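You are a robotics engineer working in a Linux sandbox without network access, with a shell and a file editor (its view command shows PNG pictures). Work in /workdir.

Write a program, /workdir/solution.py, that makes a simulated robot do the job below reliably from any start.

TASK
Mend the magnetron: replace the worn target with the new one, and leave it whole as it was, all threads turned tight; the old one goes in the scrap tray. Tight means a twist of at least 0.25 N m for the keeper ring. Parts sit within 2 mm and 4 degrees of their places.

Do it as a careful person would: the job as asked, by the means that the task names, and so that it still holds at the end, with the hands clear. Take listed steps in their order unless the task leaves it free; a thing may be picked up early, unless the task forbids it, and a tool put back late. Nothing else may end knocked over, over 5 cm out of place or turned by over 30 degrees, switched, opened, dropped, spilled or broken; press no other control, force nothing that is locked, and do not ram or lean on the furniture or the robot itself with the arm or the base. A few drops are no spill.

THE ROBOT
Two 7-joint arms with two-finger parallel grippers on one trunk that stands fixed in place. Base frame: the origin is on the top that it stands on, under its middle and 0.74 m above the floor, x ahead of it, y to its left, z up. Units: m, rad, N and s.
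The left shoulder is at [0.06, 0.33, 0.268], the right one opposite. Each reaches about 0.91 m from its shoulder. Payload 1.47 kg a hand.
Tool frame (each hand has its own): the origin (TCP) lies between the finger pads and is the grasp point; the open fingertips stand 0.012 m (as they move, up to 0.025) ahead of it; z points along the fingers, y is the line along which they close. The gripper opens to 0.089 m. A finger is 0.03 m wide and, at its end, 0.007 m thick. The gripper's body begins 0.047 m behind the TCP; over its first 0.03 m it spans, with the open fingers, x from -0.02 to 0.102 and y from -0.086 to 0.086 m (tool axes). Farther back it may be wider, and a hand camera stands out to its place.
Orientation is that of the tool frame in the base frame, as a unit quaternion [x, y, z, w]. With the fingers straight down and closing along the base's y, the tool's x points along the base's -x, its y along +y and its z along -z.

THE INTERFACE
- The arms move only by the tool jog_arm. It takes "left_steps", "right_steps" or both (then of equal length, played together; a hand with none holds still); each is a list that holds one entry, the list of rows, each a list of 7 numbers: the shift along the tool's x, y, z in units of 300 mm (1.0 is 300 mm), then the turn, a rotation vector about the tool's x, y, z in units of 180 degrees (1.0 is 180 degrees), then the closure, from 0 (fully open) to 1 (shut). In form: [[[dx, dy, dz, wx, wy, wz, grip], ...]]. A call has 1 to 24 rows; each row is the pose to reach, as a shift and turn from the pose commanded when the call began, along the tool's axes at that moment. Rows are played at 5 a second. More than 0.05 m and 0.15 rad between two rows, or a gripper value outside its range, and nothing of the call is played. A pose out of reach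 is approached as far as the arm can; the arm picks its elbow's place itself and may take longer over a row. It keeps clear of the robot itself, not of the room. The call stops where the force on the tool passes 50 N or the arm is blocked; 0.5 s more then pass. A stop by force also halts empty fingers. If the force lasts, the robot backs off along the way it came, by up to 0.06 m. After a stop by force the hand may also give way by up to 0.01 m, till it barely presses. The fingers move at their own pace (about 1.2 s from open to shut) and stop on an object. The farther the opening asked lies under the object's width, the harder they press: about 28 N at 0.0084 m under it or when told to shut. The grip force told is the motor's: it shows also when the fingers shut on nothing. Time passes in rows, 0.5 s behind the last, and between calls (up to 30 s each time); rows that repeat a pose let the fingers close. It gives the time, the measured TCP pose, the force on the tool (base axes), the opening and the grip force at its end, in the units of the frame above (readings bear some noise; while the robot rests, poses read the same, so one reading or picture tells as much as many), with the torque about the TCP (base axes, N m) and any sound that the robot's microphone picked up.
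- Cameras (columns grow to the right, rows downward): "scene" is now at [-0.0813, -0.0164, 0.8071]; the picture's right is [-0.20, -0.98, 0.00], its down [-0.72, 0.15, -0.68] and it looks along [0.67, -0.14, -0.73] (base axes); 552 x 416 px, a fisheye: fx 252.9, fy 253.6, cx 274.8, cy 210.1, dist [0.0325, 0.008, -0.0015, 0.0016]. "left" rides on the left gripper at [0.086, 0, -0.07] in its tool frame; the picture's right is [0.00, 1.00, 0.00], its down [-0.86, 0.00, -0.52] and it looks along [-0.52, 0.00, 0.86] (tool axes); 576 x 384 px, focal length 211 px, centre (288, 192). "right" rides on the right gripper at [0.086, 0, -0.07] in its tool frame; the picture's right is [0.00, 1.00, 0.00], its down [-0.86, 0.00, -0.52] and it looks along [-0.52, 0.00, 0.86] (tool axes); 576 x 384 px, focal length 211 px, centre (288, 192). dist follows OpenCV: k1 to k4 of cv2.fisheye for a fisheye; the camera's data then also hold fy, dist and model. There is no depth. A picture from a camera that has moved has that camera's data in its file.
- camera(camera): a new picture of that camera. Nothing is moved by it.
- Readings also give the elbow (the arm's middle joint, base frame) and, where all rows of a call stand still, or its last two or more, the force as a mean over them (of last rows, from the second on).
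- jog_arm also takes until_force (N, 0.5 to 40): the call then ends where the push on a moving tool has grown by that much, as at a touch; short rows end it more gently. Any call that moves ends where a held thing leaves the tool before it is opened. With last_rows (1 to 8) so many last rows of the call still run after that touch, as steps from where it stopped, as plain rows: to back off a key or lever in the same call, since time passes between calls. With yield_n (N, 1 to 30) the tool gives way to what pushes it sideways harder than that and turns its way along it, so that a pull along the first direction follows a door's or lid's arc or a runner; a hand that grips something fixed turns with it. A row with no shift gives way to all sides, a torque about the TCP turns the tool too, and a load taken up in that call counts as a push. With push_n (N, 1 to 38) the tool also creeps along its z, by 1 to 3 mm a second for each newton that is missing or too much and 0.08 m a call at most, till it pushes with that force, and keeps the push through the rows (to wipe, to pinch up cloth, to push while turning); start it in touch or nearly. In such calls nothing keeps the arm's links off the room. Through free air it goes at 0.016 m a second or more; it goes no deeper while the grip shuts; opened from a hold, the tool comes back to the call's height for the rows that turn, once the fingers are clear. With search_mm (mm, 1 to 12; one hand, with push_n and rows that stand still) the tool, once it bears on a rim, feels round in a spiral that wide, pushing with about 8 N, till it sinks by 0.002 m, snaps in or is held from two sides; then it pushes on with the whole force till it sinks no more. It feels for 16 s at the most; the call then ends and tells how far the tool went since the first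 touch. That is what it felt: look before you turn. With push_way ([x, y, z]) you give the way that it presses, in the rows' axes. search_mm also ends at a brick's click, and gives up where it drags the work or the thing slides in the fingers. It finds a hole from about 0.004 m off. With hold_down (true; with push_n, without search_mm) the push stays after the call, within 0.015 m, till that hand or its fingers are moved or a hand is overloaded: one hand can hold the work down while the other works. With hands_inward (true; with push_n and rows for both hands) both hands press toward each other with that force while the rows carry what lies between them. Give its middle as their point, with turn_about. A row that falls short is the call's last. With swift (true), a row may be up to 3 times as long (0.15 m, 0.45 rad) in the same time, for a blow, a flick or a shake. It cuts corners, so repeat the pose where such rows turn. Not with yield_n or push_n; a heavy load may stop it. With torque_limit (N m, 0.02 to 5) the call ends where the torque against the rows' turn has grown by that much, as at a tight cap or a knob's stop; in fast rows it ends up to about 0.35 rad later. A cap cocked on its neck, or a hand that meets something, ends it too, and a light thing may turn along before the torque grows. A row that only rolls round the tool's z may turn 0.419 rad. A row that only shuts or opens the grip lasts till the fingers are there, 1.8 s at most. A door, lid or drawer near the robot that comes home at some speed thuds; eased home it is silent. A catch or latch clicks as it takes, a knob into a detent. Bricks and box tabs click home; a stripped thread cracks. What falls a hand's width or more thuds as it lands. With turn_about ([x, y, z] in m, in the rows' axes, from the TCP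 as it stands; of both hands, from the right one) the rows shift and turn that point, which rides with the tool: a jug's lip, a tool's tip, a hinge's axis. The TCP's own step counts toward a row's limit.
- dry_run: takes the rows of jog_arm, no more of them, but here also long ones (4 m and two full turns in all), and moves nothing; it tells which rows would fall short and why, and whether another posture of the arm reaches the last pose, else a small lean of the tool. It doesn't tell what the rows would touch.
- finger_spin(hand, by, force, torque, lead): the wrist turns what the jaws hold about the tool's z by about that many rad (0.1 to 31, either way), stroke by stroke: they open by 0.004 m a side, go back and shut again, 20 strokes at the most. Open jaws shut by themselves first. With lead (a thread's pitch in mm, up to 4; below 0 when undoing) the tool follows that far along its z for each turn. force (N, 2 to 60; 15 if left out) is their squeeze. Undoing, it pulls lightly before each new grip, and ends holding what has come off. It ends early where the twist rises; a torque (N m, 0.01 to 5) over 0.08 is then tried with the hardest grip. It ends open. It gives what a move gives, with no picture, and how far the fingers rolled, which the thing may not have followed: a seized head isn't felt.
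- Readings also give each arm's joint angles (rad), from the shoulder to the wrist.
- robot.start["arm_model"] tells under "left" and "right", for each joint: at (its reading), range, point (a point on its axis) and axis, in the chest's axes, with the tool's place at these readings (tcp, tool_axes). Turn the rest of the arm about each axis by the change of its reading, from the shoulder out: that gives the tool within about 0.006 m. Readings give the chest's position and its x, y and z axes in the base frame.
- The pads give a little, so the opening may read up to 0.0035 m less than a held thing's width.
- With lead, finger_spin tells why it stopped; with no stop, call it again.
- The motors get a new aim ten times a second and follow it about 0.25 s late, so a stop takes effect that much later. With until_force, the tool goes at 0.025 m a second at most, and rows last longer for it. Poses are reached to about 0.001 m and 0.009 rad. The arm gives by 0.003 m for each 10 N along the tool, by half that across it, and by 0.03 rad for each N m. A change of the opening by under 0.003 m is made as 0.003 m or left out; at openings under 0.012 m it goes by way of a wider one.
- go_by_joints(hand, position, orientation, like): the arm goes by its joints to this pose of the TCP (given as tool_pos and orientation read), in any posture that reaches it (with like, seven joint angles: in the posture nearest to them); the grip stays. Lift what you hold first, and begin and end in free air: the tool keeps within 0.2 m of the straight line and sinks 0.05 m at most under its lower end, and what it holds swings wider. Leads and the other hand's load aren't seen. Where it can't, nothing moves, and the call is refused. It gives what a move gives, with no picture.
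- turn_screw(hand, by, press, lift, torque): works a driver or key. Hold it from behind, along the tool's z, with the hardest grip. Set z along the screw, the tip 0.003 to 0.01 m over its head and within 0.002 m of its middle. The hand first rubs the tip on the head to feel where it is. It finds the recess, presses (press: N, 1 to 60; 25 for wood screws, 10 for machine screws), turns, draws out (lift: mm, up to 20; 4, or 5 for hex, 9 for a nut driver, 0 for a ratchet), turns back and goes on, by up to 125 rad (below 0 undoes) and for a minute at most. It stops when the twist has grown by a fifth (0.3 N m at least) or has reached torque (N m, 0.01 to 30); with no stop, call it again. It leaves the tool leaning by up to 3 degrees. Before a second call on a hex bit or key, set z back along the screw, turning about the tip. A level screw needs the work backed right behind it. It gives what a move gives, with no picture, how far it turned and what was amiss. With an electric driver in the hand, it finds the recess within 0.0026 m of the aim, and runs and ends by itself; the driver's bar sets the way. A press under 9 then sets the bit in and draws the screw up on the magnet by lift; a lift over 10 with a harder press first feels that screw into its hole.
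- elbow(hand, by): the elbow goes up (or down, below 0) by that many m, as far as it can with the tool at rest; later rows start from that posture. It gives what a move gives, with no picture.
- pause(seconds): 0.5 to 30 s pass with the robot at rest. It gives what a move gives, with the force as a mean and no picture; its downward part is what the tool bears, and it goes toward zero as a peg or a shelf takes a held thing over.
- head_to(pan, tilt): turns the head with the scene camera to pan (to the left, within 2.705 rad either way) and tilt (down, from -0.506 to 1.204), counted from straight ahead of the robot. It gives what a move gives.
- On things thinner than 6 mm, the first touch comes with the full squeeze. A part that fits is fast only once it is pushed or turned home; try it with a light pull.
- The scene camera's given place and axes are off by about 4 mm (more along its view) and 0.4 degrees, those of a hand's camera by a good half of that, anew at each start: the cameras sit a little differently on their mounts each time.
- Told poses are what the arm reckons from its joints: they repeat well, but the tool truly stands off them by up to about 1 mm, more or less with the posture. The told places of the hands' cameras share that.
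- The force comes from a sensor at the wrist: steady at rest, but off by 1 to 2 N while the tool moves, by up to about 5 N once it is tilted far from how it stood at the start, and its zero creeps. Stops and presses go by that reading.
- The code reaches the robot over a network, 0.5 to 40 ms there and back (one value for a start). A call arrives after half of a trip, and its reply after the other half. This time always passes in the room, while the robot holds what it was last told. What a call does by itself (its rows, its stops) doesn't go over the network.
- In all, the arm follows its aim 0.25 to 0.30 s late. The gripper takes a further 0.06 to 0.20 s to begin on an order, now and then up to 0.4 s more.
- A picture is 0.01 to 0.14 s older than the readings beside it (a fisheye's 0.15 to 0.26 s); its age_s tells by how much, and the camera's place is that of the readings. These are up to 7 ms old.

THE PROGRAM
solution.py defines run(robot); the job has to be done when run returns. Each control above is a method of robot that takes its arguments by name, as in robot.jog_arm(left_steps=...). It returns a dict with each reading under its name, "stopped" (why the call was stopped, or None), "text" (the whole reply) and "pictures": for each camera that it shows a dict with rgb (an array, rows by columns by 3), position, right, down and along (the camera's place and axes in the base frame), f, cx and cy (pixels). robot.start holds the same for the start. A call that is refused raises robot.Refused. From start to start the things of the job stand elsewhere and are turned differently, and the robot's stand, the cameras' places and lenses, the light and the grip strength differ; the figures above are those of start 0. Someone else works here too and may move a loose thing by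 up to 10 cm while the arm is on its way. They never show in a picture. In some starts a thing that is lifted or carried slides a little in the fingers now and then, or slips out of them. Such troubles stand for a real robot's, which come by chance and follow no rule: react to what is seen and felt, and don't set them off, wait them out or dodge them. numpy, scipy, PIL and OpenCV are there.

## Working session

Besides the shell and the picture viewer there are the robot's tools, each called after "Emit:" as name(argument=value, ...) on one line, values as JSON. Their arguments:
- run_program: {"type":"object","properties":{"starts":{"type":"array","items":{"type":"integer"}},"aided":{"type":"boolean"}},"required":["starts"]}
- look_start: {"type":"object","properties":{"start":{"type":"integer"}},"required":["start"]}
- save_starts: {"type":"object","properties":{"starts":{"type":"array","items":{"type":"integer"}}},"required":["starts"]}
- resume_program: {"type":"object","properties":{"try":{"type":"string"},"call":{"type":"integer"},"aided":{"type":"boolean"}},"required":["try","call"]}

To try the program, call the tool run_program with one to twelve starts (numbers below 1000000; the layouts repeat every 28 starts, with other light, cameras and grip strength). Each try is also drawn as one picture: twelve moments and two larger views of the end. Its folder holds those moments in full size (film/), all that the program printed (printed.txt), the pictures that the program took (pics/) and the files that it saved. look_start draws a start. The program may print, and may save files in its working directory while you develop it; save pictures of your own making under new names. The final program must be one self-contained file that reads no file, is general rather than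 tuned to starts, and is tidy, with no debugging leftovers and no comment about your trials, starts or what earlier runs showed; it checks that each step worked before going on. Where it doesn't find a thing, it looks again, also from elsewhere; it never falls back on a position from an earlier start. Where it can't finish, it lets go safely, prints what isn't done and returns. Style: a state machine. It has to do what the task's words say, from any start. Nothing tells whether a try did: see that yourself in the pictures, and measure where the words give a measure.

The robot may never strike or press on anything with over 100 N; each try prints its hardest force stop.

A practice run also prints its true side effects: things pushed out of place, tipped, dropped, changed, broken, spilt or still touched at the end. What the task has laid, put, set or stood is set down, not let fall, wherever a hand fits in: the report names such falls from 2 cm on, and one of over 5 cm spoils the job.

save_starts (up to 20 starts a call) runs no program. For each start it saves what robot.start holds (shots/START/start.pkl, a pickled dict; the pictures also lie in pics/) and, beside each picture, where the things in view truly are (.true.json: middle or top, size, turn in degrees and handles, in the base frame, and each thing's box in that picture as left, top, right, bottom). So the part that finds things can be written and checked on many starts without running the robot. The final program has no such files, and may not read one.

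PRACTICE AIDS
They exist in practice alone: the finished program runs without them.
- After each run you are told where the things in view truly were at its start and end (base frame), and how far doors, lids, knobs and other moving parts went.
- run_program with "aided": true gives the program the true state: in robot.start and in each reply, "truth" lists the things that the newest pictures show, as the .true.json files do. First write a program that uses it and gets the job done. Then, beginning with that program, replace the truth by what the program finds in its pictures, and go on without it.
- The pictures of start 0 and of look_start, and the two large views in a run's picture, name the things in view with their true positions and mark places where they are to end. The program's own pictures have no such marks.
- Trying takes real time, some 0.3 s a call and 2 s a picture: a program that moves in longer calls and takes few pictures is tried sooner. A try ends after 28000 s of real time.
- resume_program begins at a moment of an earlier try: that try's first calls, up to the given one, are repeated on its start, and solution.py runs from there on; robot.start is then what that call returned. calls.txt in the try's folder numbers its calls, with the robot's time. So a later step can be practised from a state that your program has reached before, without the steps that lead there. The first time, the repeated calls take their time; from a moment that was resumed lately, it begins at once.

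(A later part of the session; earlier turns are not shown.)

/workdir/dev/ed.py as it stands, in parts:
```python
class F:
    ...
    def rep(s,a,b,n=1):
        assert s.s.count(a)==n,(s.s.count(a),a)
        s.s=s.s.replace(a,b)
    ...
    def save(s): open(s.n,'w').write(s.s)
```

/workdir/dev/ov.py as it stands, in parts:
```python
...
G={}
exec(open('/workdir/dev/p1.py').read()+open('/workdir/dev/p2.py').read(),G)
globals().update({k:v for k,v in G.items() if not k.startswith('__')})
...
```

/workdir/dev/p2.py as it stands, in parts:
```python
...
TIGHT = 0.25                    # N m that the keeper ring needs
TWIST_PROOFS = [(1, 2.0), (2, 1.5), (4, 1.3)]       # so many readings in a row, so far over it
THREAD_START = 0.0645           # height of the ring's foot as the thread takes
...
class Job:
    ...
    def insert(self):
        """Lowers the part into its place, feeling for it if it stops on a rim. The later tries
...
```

```bash
cd /workdir && cat dev/p1.py
```

```text
"""Replaces the worn target of a magnetron, working with the right hand and its camera.

Cover, shield and keeper ring come off, the worn target goes into the scrap tray, the new one
into the seat, and the three parts go back on. Every part is a body of revolution, so it is found
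by fitting its circles to the edges in the pictures. Units are m, rad and N, in the base frame.
"""
from dataclasses import dataclass, field, replace
from enum import Enum, auto
from functools import cached_property
from itertools import chain

import cv2
import numpy as np
from scipy.optimize import least_squares
from scipy.spatial.transform import Rotation

UP = np.array([0.0, 0.0, 1.0])

# ------------------------------------------------------------------------------------ the kit

BOARD = 0.008                       # height of the board that the kit stands on
BOARD_HALF, BOARD_OFFSET = (0.38, 0.16), (0.0, 0.06)    # the offset is from the magnetron
PLATE_HALF, PLATE_TOP = 0.060, 0.018
TRAY_HALF, TRAY_FLOOR, TRAY_RIM = (0.055, 0.050), 0.012, 0.036
THREAD_PITCH = 0.0015


@dataclass(frozen=True)
class Part:
    """A round part. Heights count from its foot."""
    name: str
    radius: float
    height: float
    rims: tuple         # heights of the upper and the lower outer edge
    marks: tuple        # further circles: radius, height and face (1 upper, -1 lower)
    colours: tuple      # of the upper and the lower face
    fitted: float       # height of its foot above the table when it sits on the magnetron
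    width: float = 0.0  # across the place where it is gripped
    bite: float = 0.0   # height of the fingertips when it is gripped
    bevel: float = 0.0  # by which the far side of its upper edge stands higher in a picture
    side: float = 90.0  # its tilt in degrees when it lies on its side

    def depth(self, axis):
        """How far its lowest point lies under its middle when its axis points that way."""
        circles = [(0, 0), (0, self.height), *((self.radius, z) for z in self.rims), *self.marks]
        return max((self.height / 2 - z) * axis[2] + r * np.hypot(*axis[:2]) for r, z, *_ in circles)


COVER = Part("dust cover", 0.0276, 0.025, (0.0082, 0.0062), ((0.0109, 0.0235, 1), (0.0155, 0.0, -1)),
             ("red", "red"), 0.082, 0.022, 0.012, side=138)
SHIELD = Part("ground shield", 0.029, 0.046, (0.0455, 0.0), ((0.0168, 0.0448, 1), (0.0258, 0.0, -1)),
              ("steel", "steel"), 0.042, 0.058, 0.022)
RING = Part("keeper ring", 0.0236, 0.020, (0.019, 0.0005), ((0.0137, 0.0195, 1), (0.0197, 0.0, -1)),
            ("gold", "gold"), 0.060, 0.047, 0.003)
NEW = Part("new target", 0.0163, 0.013, (0.0113, 0.0008), (),
           ("gold", "copper"), 0.064, 0.033, 0.005, bevel=0.0015)
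WORN = replace(NEW, name="worn target", marks=((0.0071, 0.013, 1), (0.0112, 0.013, 1)))
SEAT = Part("target seat", 0.0196, 0.008, (0.0075, 0.0), ((0.0167, 0.006, 1),),
            ("copper", "copper"), 0.060)

# ----------------------------------------------------------------------------------- geometry


def unit(v):
    return v / np.maximum(np.linalg.norm(v, axis=-1, keepdims=True), 1e-12)


def rotation(rotvec):
    return Rotation.from_rotvec(rotvec).as_matrix()


def across(axis):
    """Two unit vectors square to the axis and to each other."""
    first = unit(np.cross([0.0, 1.0, 0.0] if abs(axis[1]) < 0.9 else UP, axis))
    return np.array([first, np.cross(axis, first)])


def spokes(axis, count):
    angles = np.arange(count) * 2 * np.pi / count
    return np.stack([np.cos(angles), np.sin(angles)], 1) @ across(axis)


def leaning_axes(*degrees):
    """Directions all round the vertical at each of these angles from it."""
    return [np.cos(a) * UP + np.sin(a) * spoke for a in np.radians(degrees)
            for spoke in spokes(UP, round(1 + 20 * np.sin(a)))]


def grid(*ranges):
    return np.stack(np.meshgrid(*ranges, indexing="ij"), -1).reshape(-1, len(ranges))


def steps(middle, span, step):
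    return middle + step * np.arange(-round(span / step), round(span / step) + 1)


def tip_length(opening):
    """How far the fingertips, which swing on 55 mm links, stand ahead of the TCP."""
    return np.sqrt(0.055 ** 2 - (opening / 2 - 0.009) ** 2) - 0.030


@dataclass
class Pose:
    """Where a part is: its middle, its axis from foot to top, and how well the pictures agree."""
    middle: np.ndarray
    axis: np.ndarray = field(default_factory=UP.copy)
    quality: float = 0.0

    @property
    def tilt(self):
        return np.degrees(np.arccos(np.clip(self.axis[2], -1, 1)))


@dataclass
class Tray:
    middle: np.ndarray
    turn: float
    whole: bool


# ------------------------------------------------------------------------------------- vision

HUES = {"red": (340, 372), "copper": (8, 34), "gold": (34, 72)}
OPPONENT = np.array([[1, 1, 1], [1, -1, 0], [1, 1, -2]]) / np.sqrt([[3], [2], [6]])


class View:
    """A picture of the hand camera. The mount is its place in the tool frame and a small turn."""

    def __init__(self, picture, tcp, tool, opening, mount):
        self.rgb, self.focal = picture["rgb"], picture["f"]
        self.centre = np.array([picture["cx"], picture["cy"]]) - 0.5
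        told = np.array([picture["right"], picture["down"], picture["along"]]).T
        self.told = Rotation.from_matrix(told).as_matrix()
        self.tcp, self.tool, self.opening = tcp, tool, opening
        self.set_mount(mount)
        self.masks = {}

    def set_mount(self, mount):
        self.eye = self.tcp + self.tool @ mount[:3]
        self.axes = self.told @ rotation(mount[3:])

    def project(self, points):
        local = (points - self.eye) @ self.axes
        return self.centre + self.focal * local[..., :2] / np.maximum(local[..., 2:], 1e-3)

    @staticmethod
    def sample(image, pixels):
        """The image's values at an array of pixels that has two leading dimensions."""
        pixels = pixels.astype(np.float32)
        return np.concatenate([cv2.remap(image, pixels[i:i + 30000], None, cv2.INTER_LINEAR)
                               for i in range(0, len(pixels), 30000)])

    @cached_property
    def clear(self):
        """1 where the hand doesn't hide the scene."""
        mask = np.ones(self.rgb.shape[:2], np.float32)
        mask[int(0.9 * len(mask)):] = 0
        tip = tip_length(self.opening) + 0.002
        for side in (-1, 1):
            corners = np.array([[x, side * (self.opening / 2 + y), z] for x in (-0.016, 0.016)
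                                for y, z in ((0, tip), (0.012, tip), (0, -0.047), (0.05, -0.047))])
            pixels = np.round(self.project(self.tcp + corners @ self.tool.T)).astype(np.int32)
            cv2.fillConvexPoly(mask, cv2.convexHull(pixels), 0)
        return mask

    @cached_property
    def gradients(self):
        """Along columns and rows, each of the brightness and of two colour differences."""
        image = cv2.transform(16 * np.sqrt(self.rgb.astype(np.float32) + 10), OPPONENT)
        image = cv2.GaussianBlur(image, (0, 0), 0.6)
        return [cv2.Scharr(image, -1, dx, 1 - dx, scale=1 / 32) for dx in (1, 0)]

    @cached_property
    def grain(self):
        """The direction of the edges, as a doubled angle, whatever their contrast."""
        gx, gy = self.gradients
        tensor = np.dstack([(gx * gx - gy * gy).sum(2), (2 * gx * gy).sum(2)])
        strength = (gx * gx + gy * gy).sum(2)
        return cv2.GaussianBlur(tensor * (self.clear / (strength + 30))[..., None], (0, 0), 1.0)

    def mask(self, colour):
        if colour not in self.masks:
            smooth = cv2.GaussianBlur(self.rgb, (3, 3), 0).astype(np.float32) / 255
            hue, saturation, _ = cv2.split(cv2.cvtColor(smooth, cv2.COLOR_RGB2HSV))
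            if colour == "steel":
                found = saturation < 0.4
            else:
                low, high = HUES[colour]
                found = ((hue - low) % 360 < high - low) & (saturation > 0.25)
            self.masks[colour] = found * self.clear
        return self.masks[colour]


def outline(part, view, middles, axis, count, upper_only):
    """For each middle: points on the part's edges, the edges' normals in the picture, and
    which of the points face the camera."""
    radial = spokes(axis, count)
    feet = middles - axis * part.height / 2
    pieces = []
    circles = [(part.radius, part.rims[0], 1, True), (part.radius, part.rims[1], -1, True)]
    for radius, z, face, outer in circles + [(*mark, False) for mark in part.marks]:
        points = feet[:, None] + z * axis + radius * radial
        sight = view.eye - points
        visible = face * (sight @ axis) > 0
        if outer:
            wall = (sight * radial).sum(-1) > 0
            visible = visible ^ wall if part.rims[0] - part.rims[1] < 0.005 else visible | wall
            points = points + (face > 0) * part.bevel * ~wall[..., None] * axis
        if not (upper_only and z < 0.003):
            pieces.append((points, np.cross(axis, radial), visible))
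    sight = view.eye - feet
    level = sight - np.outer(sight @ axis, axis)
    cosine = np.minimum(part.radius / np.linalg.norm(level, axis=1, keepdims=True), 1)
    heights = np.arange(part.rims[0] - 0.003, max(part.rims[1], 0.005 * upper_only), -0.003)
    for side in (-1, 1):
        graze = cosine * unit(level) + side * np.sqrt(1 - cosine ** 2) * np.cross(axis, unit(level))
        points = (feet + part.radius * graze)[:, None] + heights[:, None] * axis
        pieces.append((points, np.tile(axis, (len(heights), 1)),
                       np.tile(cosine < 0.6, (1, len(heights)))))
    points, tangents, visible = zip(*pieces)
    points = np.concatenate(points, 1)
    pixels = view.project(points)
    along = unit(view.project(points + 1e-4 * np.concatenate(tangents)) - pixels)
    visible = np.concatenate(visible, 1) & (view.sample(view.clear, pixels) > 0.99)
    return points, pixels, along[..., ::-1] * [1, -1], visible


def colouring(part, view, middles, axis):
    """For each middle: the share of the side facing the camera that has the part's colour."""
    def share(radius, z, colour):
        ring = (z - part.height / 2) * axis + radius * spokes(axis, 8)
        pixels = view.project(middles[:, None] + ring)
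        return (view.sample(view.mask(colour), pixels).sum(1)
                / np.maximum(view.sample(view.clear, pixels).sum(1), 2))

    upper, lower = (share(0.87 * part.radius, *face) for face in zip(part.rims, part.colours))
    if not part.marks:
        upper = np.minimum(upper, share(0.56 * part.radius, part.rims[0], part.colours[0]))
    facing = unit(view.eye - middles) @ axis
    wall = share(0.001, part.height / 2, part.colours[1])
    return np.where(facing > 0.3, upper, np.where(facing < -0.3, lower, wall))


def agreement(part, view, middles, axis, upper_only=False):
    """For each middle: how well the picture's edges and colours go with the part being there.
    Edges that all run one way, like the board's, count for nothing."""
    colour = colouring(part, view, middles, axis)
    score = np.zeros(len(middles))
    likely = np.flatnonzero(colour > 0.4)
    for some in np.split(likely, range(4000, len(likely), 4000)) if len(likely) else ():
        _, pixels, normals, visible = outline(part, view, middles[some], axis, 24, upper_only)
        grain, doubled = view.sample(view.grain, pixels) @ [1, 1j], (normals @ [1, 1j]) ** 2
        aligned = (grain * doubled.conj()).real * visible
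        score[some] = (aligned.sum(1) - np.abs((aligned * doubled).sum(1))) / (visible.sum(1) + 30)
    return score * colour


def find_edges(part, view, pose, reach, upper_only):
    """Looks for an edge within reach (pixels) of each outline point. Returns the points that
    have one, with their edges and normals, and the number of points looked at."""
    points, pixels, normals, visible = (
        a[0] for a in outline(part, view, pose.middle[None], pose.axis, 64, upper_only))
    offsets = np.arange(-reach, reach + 0.1, 0.5)
    lines = pixels[:, None] + offsets[:, None] * normals[:, None]
    weights = [1.0 if part.colours[0] == "steel" else 0.4, 1.0, 1.0]
    gx, gy = (view.sample(g, lines) * weights for g in view.gradients)
    slope = np.linalg.norm(gx * normals[:, :1, None] + gy * normals[:, 1:, None], axis=2)
    whole = np.sqrt((gx * gx + gy * gy).sum(2))
    before, here, after = slope[:, :-2], slope[:, 1:-1], slope[:, 2:]
    peaks = (here >= before) & (here > after) & (here > 0.85 * whole[:, 1:-1]) & (here > 2.0)
    merit = peaks * np.sqrt(here) * np.exp(-1.4 * (offsets[1:-1] / reach) ** 2)
    best = np.arange(len(merit)), merit.argmax(1)
    bend = np.minimum(before[best] - 2 * here[best] + after[best], -1e-6)
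    offset = offsets[1:-1][best[1]] + 0.25 * (before[best] - after[best]) / bend
    found = visible & peaks.any(1)
    return points[found], (pixels + offset[:, None] * normals)[found], normals[found], visible.sum()


def misses(views, edges, shift):
    """The distances in pixels between the shifted outline points and their edges."""
    return np.concatenate([((view.project(shift(points)) - pixels) * normals).sum(1)
                           for view, (points, pixels, normals, _) in zip(views, edges)])


def refine(part, views, pose, upper_only=False, level=False):
    """Fits the outline to the edges. A level part keeps its height and its axis."""
    slack = np.array([0.01, 0.01] + ([1e-5, 1e-4, 1e-4] if level else [0.01, 0.3, 0.3]))
    for reach in (5, 3, 2, 2):
        edges = [find_edges(part, view, pose, reach, upper_only) for view in views]
        tangents = across(pose.axis)

        def residuals(x):
            move, turn = (x * slack)[:3], rotation((x * slack)[3:] @ tangents)
            shifted = misses(views, edges, lambda p: (p - pose.middle) @ turn.T + pose.middle + move)
            return np.concatenate([shifted, x])

        result = least_squares(residuals, np.zeros(5), loss="cauchy", f_scale=reach / 4, max_nfev=8)
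        change = result.x * slack
        pose = Pose(pose.middle + change[:3], rotation(change[3:] @ tangents) @ pose.axis)
    close = (np.abs(result.fun[:-5]) < 0.8).sum() / max(sum(e[3] for e in edges), 40 * len(views))
    colour = np.mean([colouring(part, view, pose.middle[None], pose.axis) for view in views])
    pose.quality = close * min(1.0, colour / 0.75)
    return pose


def match(part, views, middles, axes, upper_only=False, level=False):
    """The pose that agrees best with the views, from a search over these middles and axes."""
    trials = []
    for axis in axes:
        score = sum(agreement(part, view, middles, axis, upper_only) for view in views)
        trials.append((score.max(), Pose(middles[score.argmax()], axis)))
    trials.sort(key=lambda trial: -trial[0])
    return max((refine(part, views, pose, upper_only, level) for _, pose in trials[:5]),
               key=lambda pose: pose.quality)


def identify(part, views, guess, highest):
    """The part's pose near the guess: standing flat if that fits well, else however it may lie."""
    x, y, z = guess.middle
    around, raised = (steps(x, 0.014, 0.002), steps(y, 0.014, 0.002)), z > 0.055
    pose = match(part, views, grid(*around, steps(z, 0.004, 0.004)), [UP] if raised else [UP, -UP], raised)
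    if pose.quality > 0.72 and (raised or part not in (WORN, NEW)):
        return pose
    middles = grid(*around, np.arange(part.height / 2, highest + part.radius, 0.004))
    other = match(part, views, middles, leaning_axes(0, 15, 30, 60, part.side, 120, 155, 180))
    return other if other.quality > pose.quality + 0.08 * raised else pose


def candidates(part, view, places, rests, count=4):
    """The most likely poses in a single view, among these places and rests (floor and axis)."""
    middles = [np.insert(places, 2, floor + part.depth(axis), 1) for floor, axis in rests]
    score = np.array([agreement(part, view, some, axis) for some, (_, axis) in zip(middles, rests)])
    found = []
    while len(found) < count and score.max(initial=0) > 0.12:
        rest, place = np.unravel_index(score.argmax(), score.shape)
        found.append(Pose(middles[rest][place], rests[rest][1], score.max()))
        score[:, np.linalg.norm(places - places[place], axis=1) < 0.025] = 0
    return found


def calibrate(views, mount, pose):
    """Fits the camera's mount and the fitted cover's place to views from several sides."""
    slack = np.array([0.003] * 3 + [0.005] * 3 + [0.01] * 2)
    x = np.zeros(8)
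    for _ in range(3):
        near = grid(steps(0, 0.008, 0.001), steps(0, 0.008, 0.001), [0]) + pose.middle
        poses = [match(COVER, [view], near, [UP], True, True) for view in views]
        edges = [find_edges(COVER, view, own, 2, True) for view, own in zip(views, poses)]
        edges = [(e[0] - own.middle + pose.middle, *e[1:]) for e, own in zip(edges, poses)]

        def residuals(x):
            for view in views:
                view.set_mount(mount + (x * slack)[:6])
            return np.concatenate([misses(views, edges, lambda p: p + [*(x * slack)[6:], 0]), 2 * x])

        result = least_squares(residuals, x, loss="soft_l1", f_scale=0.5)
        x = result.x
    error = np.median(np.abs(residuals(x)))
    return mount + (x * slack)[:6], Pose(pose.middle + [*(x * slack)[6:], 0]), error


def contours(mask):
    return cv2.findContours(mask, cv2.RETR_EXTERNAL, cv2.CHAIN_APPROX_NONE)[0]


def find_tray(view):
    """The largest yellow patch: its middle, its turn, and whether it is the whole tray."""
    xs, ys = steps(view.eye[0], 0.4, 0.002), steps(view.eye[1] + 0.08, 0.2, 0.002)
    plane = grid(xs, ys, [TRAY_RIM - 0.01]).reshape(len(xs), len(ys), 3)
    mask = (view.sample(view.mask("gold"), view.project(plane)) > 0.5).astype(np.uint8)
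    cv2.drawContours(mask, contours(mask), -1, 1, cv2.FILLED)
    disc = cv2.getStructuringElement(cv2.MORPH_ELLIPSE, (21, 21))
    patches = contours(cv2.morphologyEx(mask, cv2.MORPH_OPEN, disc))
    if not patches or max(map(cv2.contourArea, patches)) < 700:
        return None
    rim = max(patches, key=cv2.contourArea)[:, 0]
    middle, size, degrees = cv2.minAreaRect(plane[rim[:, 1], rim[:, 0], :2].astype(np.float32))
    turn = np.radians(degrees + 90 * (size[1] > size[0]))
    return Tray(np.array(middle), turn, 0.09 < min(size) and max(size) < 0.13)


def find_heading(views, axis):
    """The magnetron's turn, from the two brass nuts on its water pipes."""
    headings = np.radians(np.arange(-180, 180, 2))
    nuts = np.array([[x, y, 0.030] for x in (-0.016, -0.009, 0.009, 0.016) for y in (0.044, 0.050)])
    points = np.array([nuts @ rotation(heading * UP).T + [*axis, 0] for heading in headings])
    score = sum(view.sample(view.mask("gold"), view.project(points)).sum(1) for view in views)
    return headings[score.argmax()]
```

```bash
cd /workdir && cat dev/sm.py; ls; python3 dev/sm.py 033 | grep -E '^033'
```

```text
import sys,re,glob
for f in sorted(glob.glob(f'/workdir/runs/{sys.argv[1]}_*/log.txt')):
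    L=open(f).read().split('\n'); o=[]; state=''; tw=[]; srch=[]; feet=[]
    for i,l in enumerate(L):
        if l.startswith('@ ') and not l.startswith('@  '): state=' '.join(l.split()[1:3])
        if state.startswith('tighten') and 'jog1 c=1.00' in l: tw.append(float(re.search(r'M=\[.*?,.*?,(.*?)\]',l).group(1)))
        if 'search_mm' in l: srch.append(state.split()[1])
        if l.startswith('@   release') and state.startswith('insert'): feet.append(l.split()[3])
        if re.match(r'[A-Z_]+:',l):
            p=re.search(r'p=(\[.*?\])',L[i-1]); o.append('   '+l[:70]+' '+state.split()[-1]+' '+(p.group(1) if p else ''))
            if 'left the' in l:
                nxt=[m for m in L[i:] if m.startswith('@   k') and 'err' in m and l.split()[3] in m][:1]
                o.append('      '+(nxt[0].split('|')[1] if nxt else ''))
    print(f.split('/')[-2],'search',srch,'feet',*feet,'twist',len(tw),tw[-5:]); 
    for x in o: print(x)
dev
pics
runs
shots
solution.py
start0
v
033_start12 search [] feet 0.0643 0.0418 0.0818 twist 10 [-0.01, 0.19, 0.3, 0.38, 0.44]
033_start18 search [] feet 0.0640 0.0423 0.0822 twist 11 [0.08, 0.08, 0.22, 0.51, 0.56]
033_start20 search ['new'] feet 0.0644 0.0422 0.0818 twist 11 [-0.01, 0.21, 0.32, 0.43, 0.57]
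033_start21 search [] feet 0.0638 0.0422 0.0819 twist 11 [0.15, 0.15, 0.25, 0.35, 0.34]
033_start22 search [] feet 0.0640 0.0421 0.0820 twist 11 [0.07, 0.18, 0.21, 0.37, 0.46]
033_start23 search [] feet 0.0644 0.0418 0.0806 twist 12 [0.13, 0.15, 0.29, 0.41, 0.61]
033_start24 search [] feet 0.0637 0.0416 0.0820 twist 10 [0.04, 0.0, 0.04, 0.48, 0.58]
033_start25 search ['new', 'keeper'] feet 0.0641 0.0420 0.0817 twist 12 [0.17, 0.2, 0.23, 0.43, 0.65]
033_start27 search ['new', 'keeper'] feet 0.0640 0.0418 0.0821 twist 11 [0.03, 0.16, 0.11, 0.35, 0.46]
033_start8 search ['new', 'keeper'] feet 0.0638 0.0421 0.0818 twist 16 [0.16, 0.23, 0.32, 0.55, 0.64]
```

```bash
cd /workdir && cat dev/e34.py; cat dev/ed.py; cat dev/sh.sh; ls runs | tail -15; ls runs/033_start8
```

```text
# experiment: turn the parked parts upside down with the righting moves, then let the job right them
_right=righting_lean
_goal=Job.at_goal
_UPSET={'on':False,'done':False}
def righting_lean(axis): return _right(-axis if _UPSET['on'] else axis)
_grasp=grasp
def grasp(part,pose,tool):
    if _UPSET['on'] and part is COVER and pose.tilt<45:
        return _grasp(replace(COVER,width=0.0552,bite=0.001),pose,tool)
    return _grasp(part,pose,tool)
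def _ag(self,pose):
    global LEANS
    LEANS=np.radians(np.arange(-30,76,5) if _UPSET['on'] and self.part is COVER else np.arange(-25,61,5))
    if _UPSET['on']: return pose.tilt>(130 if self.axis[0]>0.535 else 170)
    return _goal(self,pose)
Job.at_goal=_ag
_sight=Job.sight
def _si(self):
    if not _UPSET['done'] and not _UPSET['on'] and self.part is NEW:
        _UPSET['on']=True; self.plan[:0]=[(p,Goal.BOARD) for p in (NEW,RING,SHIELD,COVER)]
    elif _UPSET['on'] and self.goal is Goal.MAGNETRON:
        _UPSET['on']=False; _UPSET['done']=True
    return _sight(self)
Job.sight=_si
class F:
    def __init__(s,n): s.n=n; s.s=open(n).read()
    def rep(s,a,b,n=1):
        assert s.s.count(a)==n,(s.s.count(a),a)
        s.s=s.s.replace(a,b)
    def between(s,a,b,t):
        i=s.s.index(a); j=s.s.index(b,i); s.s=s.s[:i]+t+s.s[j:]
    def save(s): open(s.n,'w').write(s.s)
grep '^@\|^[A-Z]' /workdir/runs/$1/log.txt | grep -v '^@ sight\|^@ lift\|^@ recover' | sed -n "/${2:-prepare}/,\$p" | cut -c1-150 | sed 's/@   //; s/ground //; s/keeper //; s/dust //; s/  */ /g'
032_start13
032_start2
032_start6
033_start12
033_start18
033_start20
033_start21
033_start22
033_start23
033_start24
033_start25
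033_start27
033_start8
034_start12
034_start21
calls.txt
film
film.png
k01.pkl
k02.pkl
k03.pkl
k04.pkl
k05.pkl
k06.pkl
k07.pkl
k08.pkl
k09.pkl
k10.pkl
k11.pkl
k12.pkl
k13.pkl
k14.pkl
k15.pkl
k16.pkl
k17.pkl
k18.pkl
k19.pkl
k20.pkl
k21.pkl
k22.pkl
k23.pkl
k24.pkl
k25.pkl
k26.pkl
k27.pkl
k28.pkl
k29.pkl
k30.pkl
k31.pkl
k32.pkl
k33.pkl
k34.pkl
k35.pkl
k36.pkl
k37.pkl
k38.pkl
k39.pkl
k40.pkl
k41.pkl
k42.pkl
k43.pkl
k44.pkl
k45.pkl
k46.pkl
k47.pkl
k48.pkl
k49.pkl
k50.pkl
k51.pkl
k52.pkl
k53.pkl
k54.pkl
k55.pkl
k56.pkl
k57.pkl
k58.pkl
log.txt
pics
printed.txt
solution.py
```

```bash
cd /workdir && python3 - <<'E'
import sys; sys.path.insert(0,'dev')
from ed import F
f=F('dev/p2.py')
f.rep("TWIST_PROOFS = [(1, 2.0), (2, 1.5), (4, 1.3)] ","TWIST_PROOFS = [(1, 2.0), (2, 1.6), (5, 1.3)] ")
f.save()
E
cp dev/p1.py dev/p1_v3.py; cp dev/p2.py dev/p2_v3.py
cat dev/p1.py dev/p2.py dev/dbg.py > solution.py && python3 -c "import solution" ; rm -f log.txt; df -h /workdir | tail -1; du -sh runs
```

```text
/dev/vda        252G  9.1G   73G  12% /
7.7G	runs
```

Emit:
run_program(starts=[100,101,102,103,104,105,106,107,108,109])

```text
start 100: the program ran to its end; ended at 596 s after 438 calls; force stops 0; side effects: none; picture: runs/035_start100/film.png
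truly, at the start (base frame, m): new target middle [0.674, -0.263, 0.015], turned 90.0 degrees; ground shield middle [0.56, -0.19, 0.065], turned 0.0 degrees; dust cover middle [0.56, -0.19, 0.095], turned 0.0 degrees; scrap top [0.71, -0.11, 0.012], turned 0.0 degrees; magnetron leaflet middle [0.617, 0.17, 0.133], turned 0.0 degrees; magnetron middle [0.56, -0.19, 0.038], turned 0.0 degrees; grey kit board middle [0.56, -0.13, 0.004], turned 0.0 degrees
truly, at the end (base frame, m): new target middle [0.559, -0.19, 0.07], turned 89.0 degrees; ground shield middle [0.559, -0.191, 0.065], turned 0.0 degrees; dust cover middle [0.559, -0.191, 0.095], turned 0.0 degrees; worn target middle [0.711, -0.109, 0.019], turned -1.0 degrees; scrap top [0.71, -0.11, 0.012], turned 0.0 degrees; magnetron middle [0.559, -0.191, 0.038], turned -1.0 degrees; grey kit board middle [0.56, -0.13, 0.004], turned 0.0 degrees; scrap tray middle [0.71, -0.11, 0.022], turned 0.0 degrees; magnetron leaflet middle [0.617, 0.17, 0.133], turned 0.0 degrees
The target is replaced and the magnetron is whole again.

start 101: the program ran to its end; ended at 646 s after 491 calls; force stops 0; side effects: none; picture: runs/035_start101/film.png
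truly, at the start (base frame, m): new target middle [0.557, -0.094, 0.015], turned 73.0 degrees; ground shield middle [0.56, -0.19, 0.065], turned 0.0 degrees; dust cover middle [0.56, -0.19, 0.095], turned 0.0 degrees; scrap top [0.728, -0.256, 0.012], turned 71.0 degrees; magnetron leaflet middle [0.557, 0.155, 0.133], turned 4.0 degrees; magnetron middle [0.56, -0.19, 0.038], turned 0.0 degrees; scrap tray middle [0.728, -0.256, 0.022], turned 71.0 degrees
truly, at the end (base frame, m): new target middle [0.558, -0.19, 0.07], turned 73.0 degrees; ground shield middle [0.559, -0.19, 0.065], turned -5.0 degrees; dust cover middle [0.559, -0.189, 0.095], turned 0.0 degrees; worn target middle [0.73, -0.253, 0.019], turned -75.0 degrees; scrap top [0.728, -0.256, 0.012], turned 71.0 degrees; magnetron middle [0.558, -0.19, 0.038], turned 0.0 degrees; grey kit board middle [0.56, -0.13, 0.004], turned 0.0 degrees; scrap tray middle [0.728, -0.256, 0.022], turned 71.0 degrees; magnetron leaflet middle [0.557, 0.155, 0.133], turned 4.0 degrees
DISCARD: the worn target has left the fingers
DISCARD: the worn target has left the fingers
The target is replaced and the magnetron is whole again.

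start 102: the program ran to its end; ended at 656 s after 502 calls; force stops 0; side effects: none; picture: runs/035_start102/film.png
truly, at the start (base frame, m): new target middle [0.677, -0.271, 0.015], turned 151.0 degrees; ground shield middle [0.56, -0.19, 0.065], turned 0.0 degrees; dust cover middle [0.56, -0.19, 0.095], turned 0.0 degrees; scrap top [0.746, -0.177, 0.012], turned -90.0 degrees; magnetron leaflet middle [0.611, 0.14, 0.133], turned -1.0 degrees; magnetron middle [0.56, -0.19, 0.038], turned 0.0 degrees; grey kit board middle [0.56, -0.13, 0.004], turned 0.0 degrees
truly, at the end (base frame, m): new target middle [0.56, -0.191, 0.07], turned 147.0 degrees; ground shield middle [0.56, -0.19, 0.065], turned 0.0 degrees; dust cover middle [0.56, -0.19, 0.095], turned 0.0 degrees; worn target middle [0.747, -0.176, 0.019], turned -1.0 degrees; scrap top [0.746, -0.177, 0.012], turned -90.0 degrees; magnetron middle [0.559, -0.191, 0.038], turned -1.0 degrees; grey kit board middle [0.56, -0.13, 0.004], turned 0.0 degrees; scrap tray middle [0.746, -0.177, 0.022], turned -90.0 degrees; magnetron leaflet middle [0.611, 0.14, 0.133], turned -1.0 degrees
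INSERT: the new target has shifted in the fingers
INSERT: the keeper ring has left the fingers
The target is replaced and the magnetron is whole again.

start 103: the program ran to its end; ended at 657 s after 499 calls; force stops 0; side effects: none; picture: runs/035_start103/film.png
truly, at the start (base frame, m): new target middle [0.756, -0.158, 0.015], turned 51.0 degrees; ground shield middle [0.51, -0.19, 0.065], turned 0.0 degrees; dust cover middle [0.51, -0.19, 0.095], turned 0.0 degrees; scrap top [0.677, -0.298, 0.011], turned -5.0 degrees; magnetron leaflet middle [0.473, 0.151, 0.133], turned 1.0 degrees; magnetron middle [0.51, -0.19, 0.038], turned 0.0 degrees; grey kit board middle [0.51, -0.13, 0.004], turned 0.0 degrees; scrap tray middle [0.677, -0.299, 0.021], turned -5.0 degrees
truly, at the end (base frame, m): new target middle [0.508, -0.191, 0.07], turned 76.0 degrees; ground shield middle [0.507, -0.191, 0.065], turned 0.0 degrees; dust cover middle [0.507, -0.19, 0.095], turned 0.0 degrees; worn target middle [0.677, -0.3, 0.017], turned -1.0 degrees; scrap top [0.677, -0.299, 0.011], turned -4.0 degrees; magnetron middle [0.508, -0.191, 0.038], turned -1.0 degrees; grey kit board middle [0.51, -0.13, 0.004], turned 0.0 degrees; scrap tray middle [0.677, -0.3, 0.021], turned -4.0 degrees; magnetron leaflet middle [0.473, 0.151, 0.133], turned 1.0 degrees
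INSERT: the ground shield has shifted in the fingers
The target is replaced and the magnetron is whole again.

start 104: the program ran to its end; ended at 670 s after 485 calls; force stops 0; side effects: none; picture: runs/035_start104/film.png
truly, at the start (base frame, m): new target middle [0.758, -0.257, 0.015], turned 148.0 degrees; ground shield middle [0.56, -0.19, 0.065], turned 0.0 degrees; dust cover middle [0.56, -0.19, 0.095], turned 0.0 degrees; scrap top [0.76, -0.136, 0.012], turned -147.0 degrees; magnetron leaflet middle [0.593, 0.166, 0.133], turned 7.0 degrees; grey kit board middle [0.56, -0.13, 0.004], turned 0.0 degrees; magnetron middle [0.56, -0.19, 0.038], turned 0.0 degrees; scrap tray middle [0.76, -0.136, 0.022], turned -147.0 degrees
truly, at the end (base frame, m): new target middle [0.558, -0.191, 0.07], turned 148.0 degrees; ground shield middle [0.558, -0.19, 0.065], turned -2.0 degrees; dust cover middle [0.558, -0.19, 0.095], turned 0.0 degrees; worn target middle [0.759, -0.134, 0.019], turned -2.0 degrees; scrap top [0.76, -0.136, 0.012], turned -147.0 degrees; magnetron middle [0.558, -0.191, 0.038], turned -2.0 degrees; grey kit board middle [0.56, -0.13, 0.004], turned 0.0 degrees; scrap tray middle [0.76, -0.136, 0.022], turned -147.0 degrees; magnetron leaflet middle [0.593, 0.166, 0.133], turned 7.0 degrees
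The target is replaced and the magnetron is whole again.

start 105: the program ran to its end; ended at 725 s after 549 calls; force stops 0; side effects: none; picture: runs/035_start105/film.png
truly, at the start (base frame, m): new target middle [0.672, -0.299, 0.012], turned -176.0 degrees; ground shield middle [0.56, -0.19, 0.065], turned 0.0 degrees; dust cover middle [0.56, -0.19, 0.095], turned 0.0 degrees; scrap top [0.778, -0.209, 0.012], turned -149.0 degrees; magnetron leaflet middle [0.559, 0.185, 0.133], turned 4.0 degrees; grey kit board middle [0.56, -0.13, 0.004], turned 0.0 degrees; magnetron middle [0.56, -0.19, 0.038], turned 0.0 degrees
truly, at the end (base frame, m): new target middle [0.556, -0.19, 0.07], turned -169.0 degrees; ground shield middle [0.556, -0.189, 0.065], turned -1.0 degrees; dust cover middle [0.556, -0.188, 0.095], turned 1.0 degrees; worn target middle [0.778, -0.207, 0.019], turned -1.0 degrees; scrap top [0.778, -0.209, 0.012], turned -149.0 degrees; magnetron middle [0.556, -0.19, 0.038], turned -1.0 degrees; grey kit board middle [0.56, -0.13, 0.004], turned 0.0 degrees; scrap tray middle [0.778, -0.209, 0.022], turned -149.0 degrees; magnetron leaflet middle [0.559, 0.185, 0.133], turned 4.0 degrees
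INSERT: the keeper ring has left the fingers
INSERT: the keeper ring doesn't go into its place
GRIP: the fingers closed to 0.000 m, not on the keeper ring
The target is replaced and the magnetron is whole again.

start 106: the program ran to its end; ended at 719 s after 553 calls; force stops 0; side effects: none; picture: runs/035_start106/film.png
truly, at the start (base frame, m): new target middle [0.669, -0.244, 0.015], turned 105.0 degrees; ground shield middle [0.51, -0.19, 0.065], turned 0.0 degrees; dust cover middle [0.51, -0.19, 0.095], turned 0.0 degrees; scrap top [0.66, -0.11, 0.012], turned 0.0 degrees; magnetron leaflet middle [0.421, 0.144, 0.133], turned -1.0 degrees; grey kit board middle [0.51, -0.13, 0.004], turned 0.0 degrees; magnetron middle [0.51, -0.19, 0.038], turned 0.0 degrees; scrap tray middle [0.66, -0.11, 0.022], turned 0.0 degrees
truly, at the end (base frame, m): new target middle [0.509, -0.19, 0.07], turned 106.0 degrees; ground shield middle [0.509, -0.19, 0.065], turned 0.0 degrees; dust cover middle [0.509, -0.19, 0.095], turned 0.0 degrees; worn target middle [0.674, -0.106, 0.029], turned 180.0 degrees; scrap top [0.672, -0.109, 0.012], turned 6.0 degrees; magnetron middle [0.509, -0.19, 0.038], turned 0.0 degrees; grey kit board middle [0.51, -0.13, 0.004], turned 0.0 degrees; scrap tray middle [0.672, -0.109, 0.022], turned 6.0 degrees; magnetron leaflet middle [0.421, 0.144, 0.133], turned -1.0 degrees
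DISCARD: the worn target has left the fingers
The target is replaced and the magnetron is whole again.

start 107: the program ran to its end; ended at 682 s after 524 calls; force stops 0; side effects: none; picture: runs/035_start107/film.png
truly, at the start (base frame, m): new target middle [0.763, -0.227, 0.015], turned -125.0 degrees; ground shield middle [0.51, -0.19, 0.065], turned 0.0 degrees; dust cover middle [0.51, -0.19, 0.095], turned 0.0 degrees; scrap top [0.66, -0.11, 0.012], turned 0.0 degrees; magnetron leaflet middle [0.497, 0.164, 0.133], turned 5.0 degrees; magnetron middle [0.51, -0.19, 0.038], turned 0.0 degrees; grey kit board middle [0.51, -0.13, 0.004], turned 0.0 degrees; scrap tray middle [0.66, -0.11, 0.022], turned 0.0 degrees
truly, at the end (base frame, m): ground shield middle [0.509, -0.191, 0.065], turned 0.0 degrees; dust cover middle [0.509, -0.19, 0.095], turned 0.0 degrees; worn target middle [0.659, -0.109, 0.019], turned 0.0 degrees; scrap top [0.66, -0.11, 0.012], turned 0.0 degrees; magnetron middle [0.509, -0.191, 0.038], turned 0.0 degrees; grey kit board middle [0.51, -0.13, 0.004], turned 0.0 degrees; scrap tray middle [0.66, -0.11, 0.022], turned 0.0 degrees; magnetron leaflet middle [0.497, 0.164, 0.133], turned 5.0 degrees
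INSERT: the keeper ring has shifted in the fingers
INSERT: the keeper ring has left the fingers
The target is replaced and the magnetron is whole again.

start 108: the program ran to its end; ended at 591 s after 475 calls; force stops 0; side effects: none; picture: runs/035_start108/film.png
truly, at the start (base frame, m): new target middle [0.621, -0.231, 0.015], turned -112.0 degrees; ground shield middle [0.51, -0.19, 0.065], turned 0.0 degrees; dust cover middle [0.51, -0.19, 0.095], turned 0.0 degrees; scrap top [0.66, -0.11, 0.012], turned 0.0 degrees; magnetron leaflet middle [0.589, 0.154, 0.133], turned -4.0 degrees; grey kit board middle [0.51, -0.13, 0.004], turned 0.0 degrees; magnetron middle [0.51, -0.19, 0.038], turned 0.0 degrees; scrap tray middle [0.66, -0.11, 0.022], turned 0.0 degrees
truly, at the end (base frame, m): new target middle [0.508, -0.191, 0.07], turned -111.0 degrees; ground shield middle [0.508, -0.19, 0.065], turned 1.0 degrees; dust cover middle [0.508, -0.189, 0.095], turned 0.0 degrees; worn target middle [0.661, -0.108, 0.019], turned -1.0 degrees; scrap top [0.66, -0.11, 0.012], turned 0.0 degrees; magnetron middle [0.508, -0.191, 0.038], turned -1.0 degrees; grey kit board middle [0.51, -0.13, 0.004], turned 0.0 degrees; scrap tray middle [0.66, -0.11, 0.022], turned 0.0 degrees; magnetron leaflet middle [0.589, 0.154, 0.133], turned -4.0 degrees
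PARK: the keeper ring has left the fingers
The target is replaced and the magnetron is whole again.

start 109: the program ran to its end; ended at 636 s after 489 calls; force stops 0; side effects: none; picture: runs/035_start109/film.png
truly, at the start (base frame, m): new target middle [0.759, -0.281, 0.015], turned -176.0 degrees; ground shield middle [0.56, -0.19, 0.065], turned 0.0 degrees; dust cover middle [0.56, -0.19, 0.095], turned 0.0 degrees; scrap top [0.732, -0.154, 0.012], turned -84.0 degrees; magnetron leaflet middle [0.614, 0.17, 0.133], turned -6.0 degrees; magnetron middle [0.56, -0.19, 0.038], turned 0.0 degrees; grey kit board middle [0.56, -0.13, 0.004], turned 0.0 degrees; scrap tray middle [0.732, -0.154, 0.022], turned -84.0 degrees
truly, at the end (base frame, m): new target middle [0.559, -0.189, 0.07], turned -172.0 degrees; ground shield middle [0.56, -0.189, 0.065], turned 0.0 degrees; dust cover middle [0.56, -0.189, 0.095], turned 1.0 degrees; worn target middle [0.733, -0.152, 0.019], turned 0.0 degrees; scrap top [0.732, -0.154, 0.012], turned -84.0 degrees; magnetron middle [0.559, -0.189, 0.038], turned 0.0 degrees; grey kit board middle [0.56, -0.13, 0.004], turned 0.0 degrees; scrap tray middle [0.732, -0.154, 0.022], turned -84.0 degrees; magnetron leaflet middle [0.614, 0.17, 0.133], turned -6.0 degrees
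GRIP: the fingers closed to 0.000 m, not on the keeper ring
The target is replaced and the magnetron is whole again.
```

```bash
cd /workdir && python3 dev/sm.py 035; bash dev/sh.sh 035_start106 'discard' | head -70
```

```text
035_start100 search ['keeper'] feet 0.0640 0.0419 0.0822 twist 11 [0.11, 0.15, 0.22, 0.43, 0.5]
035_start101 search ['new', 'keeper'] feet 0.0643 0.0425 0.0825 twist 12 [0.21, 0.27, 0.44, 0.4, 0.62]
   DISCARD: the worn target has left the fingers worn [0.6775, -0.2351, 0.1134]
      
   DISCARD: the worn target has left the fingers worn [0.642, -0.2212, 0.063]
      
035_start102 search ['keeper'] feet 0.0635 0.0418 0.0822 twist 11 [0.08, 0.2, 0.26, 0.36, 0.51]
   INSERT: the new target has shifted in the fingers new 
   INSERT: the keeper ring has left the fingers keeper [0.5602, -0.1907, 0.1191]
      
035_start103 search ['new'] feet 0.0639 0.0422 0.0821 twist 11 [0.1, 0.25, 0.37, 0.49, 0.53]
   INSERT: the ground shield has shifted in the fingers ground 
035_start104 search ['new', 'keeper', 'dust', 'dust'] feet 0.0636 0.0423 0.0820 0.0811 twist 12 [0.13, 0.1, 0.35, 0.42, 0.55]
035_start105 search ['new', 'keeper', 'dust'] feet 0.0647 0.0421 0.0812 twist 14 [0.28, 0.23, 0.38, 0.41, 0.52]
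   INSERT: the keeper ring has left the fingers keeper [0.4349, -0.2457, 0.0798]
      
   INSERT: the keeper ring doesn't go into its place keeper [0.5588, -0.1894, 0.0936]
   GRIP: the fingers closed to 0.000 m, not on the keeper ring keeper [0.4344, -0.2454, 0.0341]
035_start106 search ['new'] feet 0.0639 0.0418 0.0819 twist 12 [0.18, 0.17, 0.29, 0.49, 0.63]
   DISCARD: the worn target has left the fingers worn [0.6059, -0.1385, 0.113]
      
035_start107 search [] feet 0.0639 0.0422 0.0821 twist 11 [0.03, 0.14, 0.36, 0.46, 0.5]
   INSERT: the keeper ring has shifted in the fingers keeper 
   INSERT: the keeper ring has left the fingers keeper [0.3856, -0.2456, 0.0966]
      
035_start108 search ['new'] feet 0.0641 0.0420 0.0820 twist 14 [0.24, 0.24, 0.13, 0.5, 0.54]
   PARK: the keeper ring has left the fingers keeper [0.5051, -0.192, 0.1187]
      
035_start109 search [] feet 0.0641 0.0419 0.0820 twist 11 [0.11, 0.16, 0.12, 0.46, 0.54]
   GRIP: the fingers closed to 0.000 m, not on the keeper ring keeper [0.4349, -0.2456, 0.0342]
@ discard worn target t=283 tries 1
DISCARD: the worn target has left the fingers
@ locate worn target t=290 tries 2
k33 match[2] worn target [ 0.6118 -0.1514 0.0056] tilt 10 q 0.07 0.1s
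k33 match[85] worn target [ 0.6117 -0.1519 0.0023] tilt 88 q 0.21 0.9s
k36 match[2] worn target [ 0.6694 -0.2441 0.0133] tilt 2 q 0.38 0.1s
k36 match[85] worn target [ 0.6694 -0.2441 0.0133] tilt 2 q 0.39 2.0s
k38 match[2] worn target [ 0.5078 -0.1779 0.0164] tilt 170 q 0.32 0.1s
k38 match[85] worn target [ 0.5092 -0.19 0.0625] tilt 167 q 0.69 7.0s
k40 match[2] worn target [ 0.509 -0.1899 0.063 ] tilt 167 q 0.53 0.2s
k42 match[1] worn target [ 0.409 -0.2551 0.0755] tilt 19 q 0.02 0.0s
k42 match[85] worn target [ 0.4094 -0.2522 0.0309] tilt 59 q 0.13 0.7s
k44 match[2] worn target [ 0.5126 -0.1613 0.0131] tilt 160 q 0.19 0.1s
k44 match[85] worn target [ 0.5133 -0.1634 0.0177] tilt 115 q 0.26 2.5s
k47 match[1] worn target [ 0.4007 -0.2455 0.076 ] tilt 12 q 0.04 0.0s
k47 match[85] worn target [ 0.4051 -0.2443 0.0007] tilt 65 q 0.20 0.7s
k49 match[2] worn target [ 0.5153 -0.1798 0.0205] tilt 175 q 0.37 0.1s
k49 match[85] worn target [ 0.5099 -0.1869 0.0596] tilt 151 q 0.65 8.4s
k51 match[2] worn target [ 0.5095 -0.187 0.0605] tilt 151 q 0.51 0.2s
k53 match[1] worn target [ 0.6368 -0.2576 0.0778] tilt 22 q 0.00 0.0s
k53 match[85] worn target [ 0.665 -0.2423 0.0036] tilt 32 q 0.18 0.8s
k55 match[2] worn target [ 0.3837 -0.2471 0.0135] tilt 18 q 0.20 0.1s
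k55 match[85] worn target [ 0.3805 -0.2517 0.0306] tilt 18 q 0.27 1.8s
k58 match[2] worn target [ 0.6111 -0.1712 0.0224] tilt 154 q 0.19 0.1s
k58 match[85] worn target [ 0.6131 -0.1699 0.0237] tilt 91 q 0.75 1.4s
k60 match[2] worn target [ 0.613 -0.1698 0.0235] tilt 91 q 0.72 0.2s
@ grip worn target t=391 tries 3
@ discard worn target t=405 tries 3
release foot 0.0110 held [ 4.7 -0. 17.9] F [0.3 0.5 0.1] Mz -0.01 att [-0. 0. 1.57]
@ locate worn target t=418 tries 3
k63 match[2] worn target [ 0.6738 -0.1063 0.0261] tilt 177 q 0.32 0.1s
k63 match[85] worn target [ 0.6739 -0.105 0.0244] tilt 87 q 0.67 3.8s
k65 match[2] worn target [ 0.6738 -0.1064 0.0278] tilt 91 q 0.67 0.2s
@ locate new target t=433 tries 0
k67 match[2] new target [ 0.6693 -0.2439 0.013 ] tilt 2 q 0.94 0.1s
k67 match[85] new target [ 0.6693 -0.2439 0.013 ] tilt 2 q 0.94 1.4s
@ grip new target t=438 tries 1
@ insert new target t=451 tries 1
k68 match[3] new target [ 0.5097 -0.191 0.0903] tilt 1 q 0.92 0.1s
release foot 0.0639 held [ 0.5 0. 23.7] F [-0.2 0.3 0.8] Mz -0.01 att [0.01 0.01 1.59]
@ locate new target t=478 tries 1
k70 match[1] new target [ 0.5092 -0.1905 0.07 ] tilt 1 q 0.77 0.1s
@ locate ring t=483 tries 0
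k72 match[2] ring [ 0.3849 -0.2464 0.0173] tilt 1 q 0.93 0.1s
@ grip ring t=488 tries 1
@ insert ring t=502 tries 1
k73 match[3] ring [ 0.5093 -0.1921 0.1028] tilt 1 q 0.89 0.1s
@ screw ring t=513 tries 1
@ tighten ring t=616 tries 1
release foot 0.0601 held [ 0. 0. 15.2] F [-0.6 -4.1 0.5] Mz 0.63 att [-0. 0. 2.18]
@ locate ring t=641 tries 1
k75 match[1] ring [ 0.5088 -0.1904 0.0696] tilt 1 q 0.84 0.1s
@ locate shield t=647 tries 0
k77 match[2] shield [ 0.4008 -0.0795 0.0306] tilt 1 q 0.79 0.1s
@ grip shield t=652 tries 1
@ insert shield t=661 tries 1
k78 match[3] shield [ 0.5087 -0.1905 0.1182] tilt 1 q 0.86 0.1s
release foot 0.0418 held [ 1.2 0. 20.6] F [-0.1 0.5 0.4] Mz -0.03 att [ 0. -0. 1.57]
@ locate shield t=676 tries 1
k80 match[1] shield [ 0.5094 -0.1902 0.0638] tilt 0 q 0.86 0.1s
@ locate cover t=681 tries 0
k82 match[2] cover [ 0.31 -0.1697 0.0209] tilt 0 q 0.89 0.1s
@ grip cover t=686 tries 1
@ insert cover t=700 tries 1
k83 match[3] cover [ 0.5089 -0.1898 0.1157] tilt 1 q 0.86 0.1s
release foot 0.0819 held [ 0.6 -0. 24.2] F [0.2 0.5 0.3] Mz -0.03 att [-0. -0. 1.57]
@ locate cover t=714 tries 1
k85 match[1] cover [ 0.5094 -0.1898 0.0944] tilt 0 q 0.85 0.1s
@ finish t=718 tries 0
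The target is replaced and the magnetron is whole again.
```

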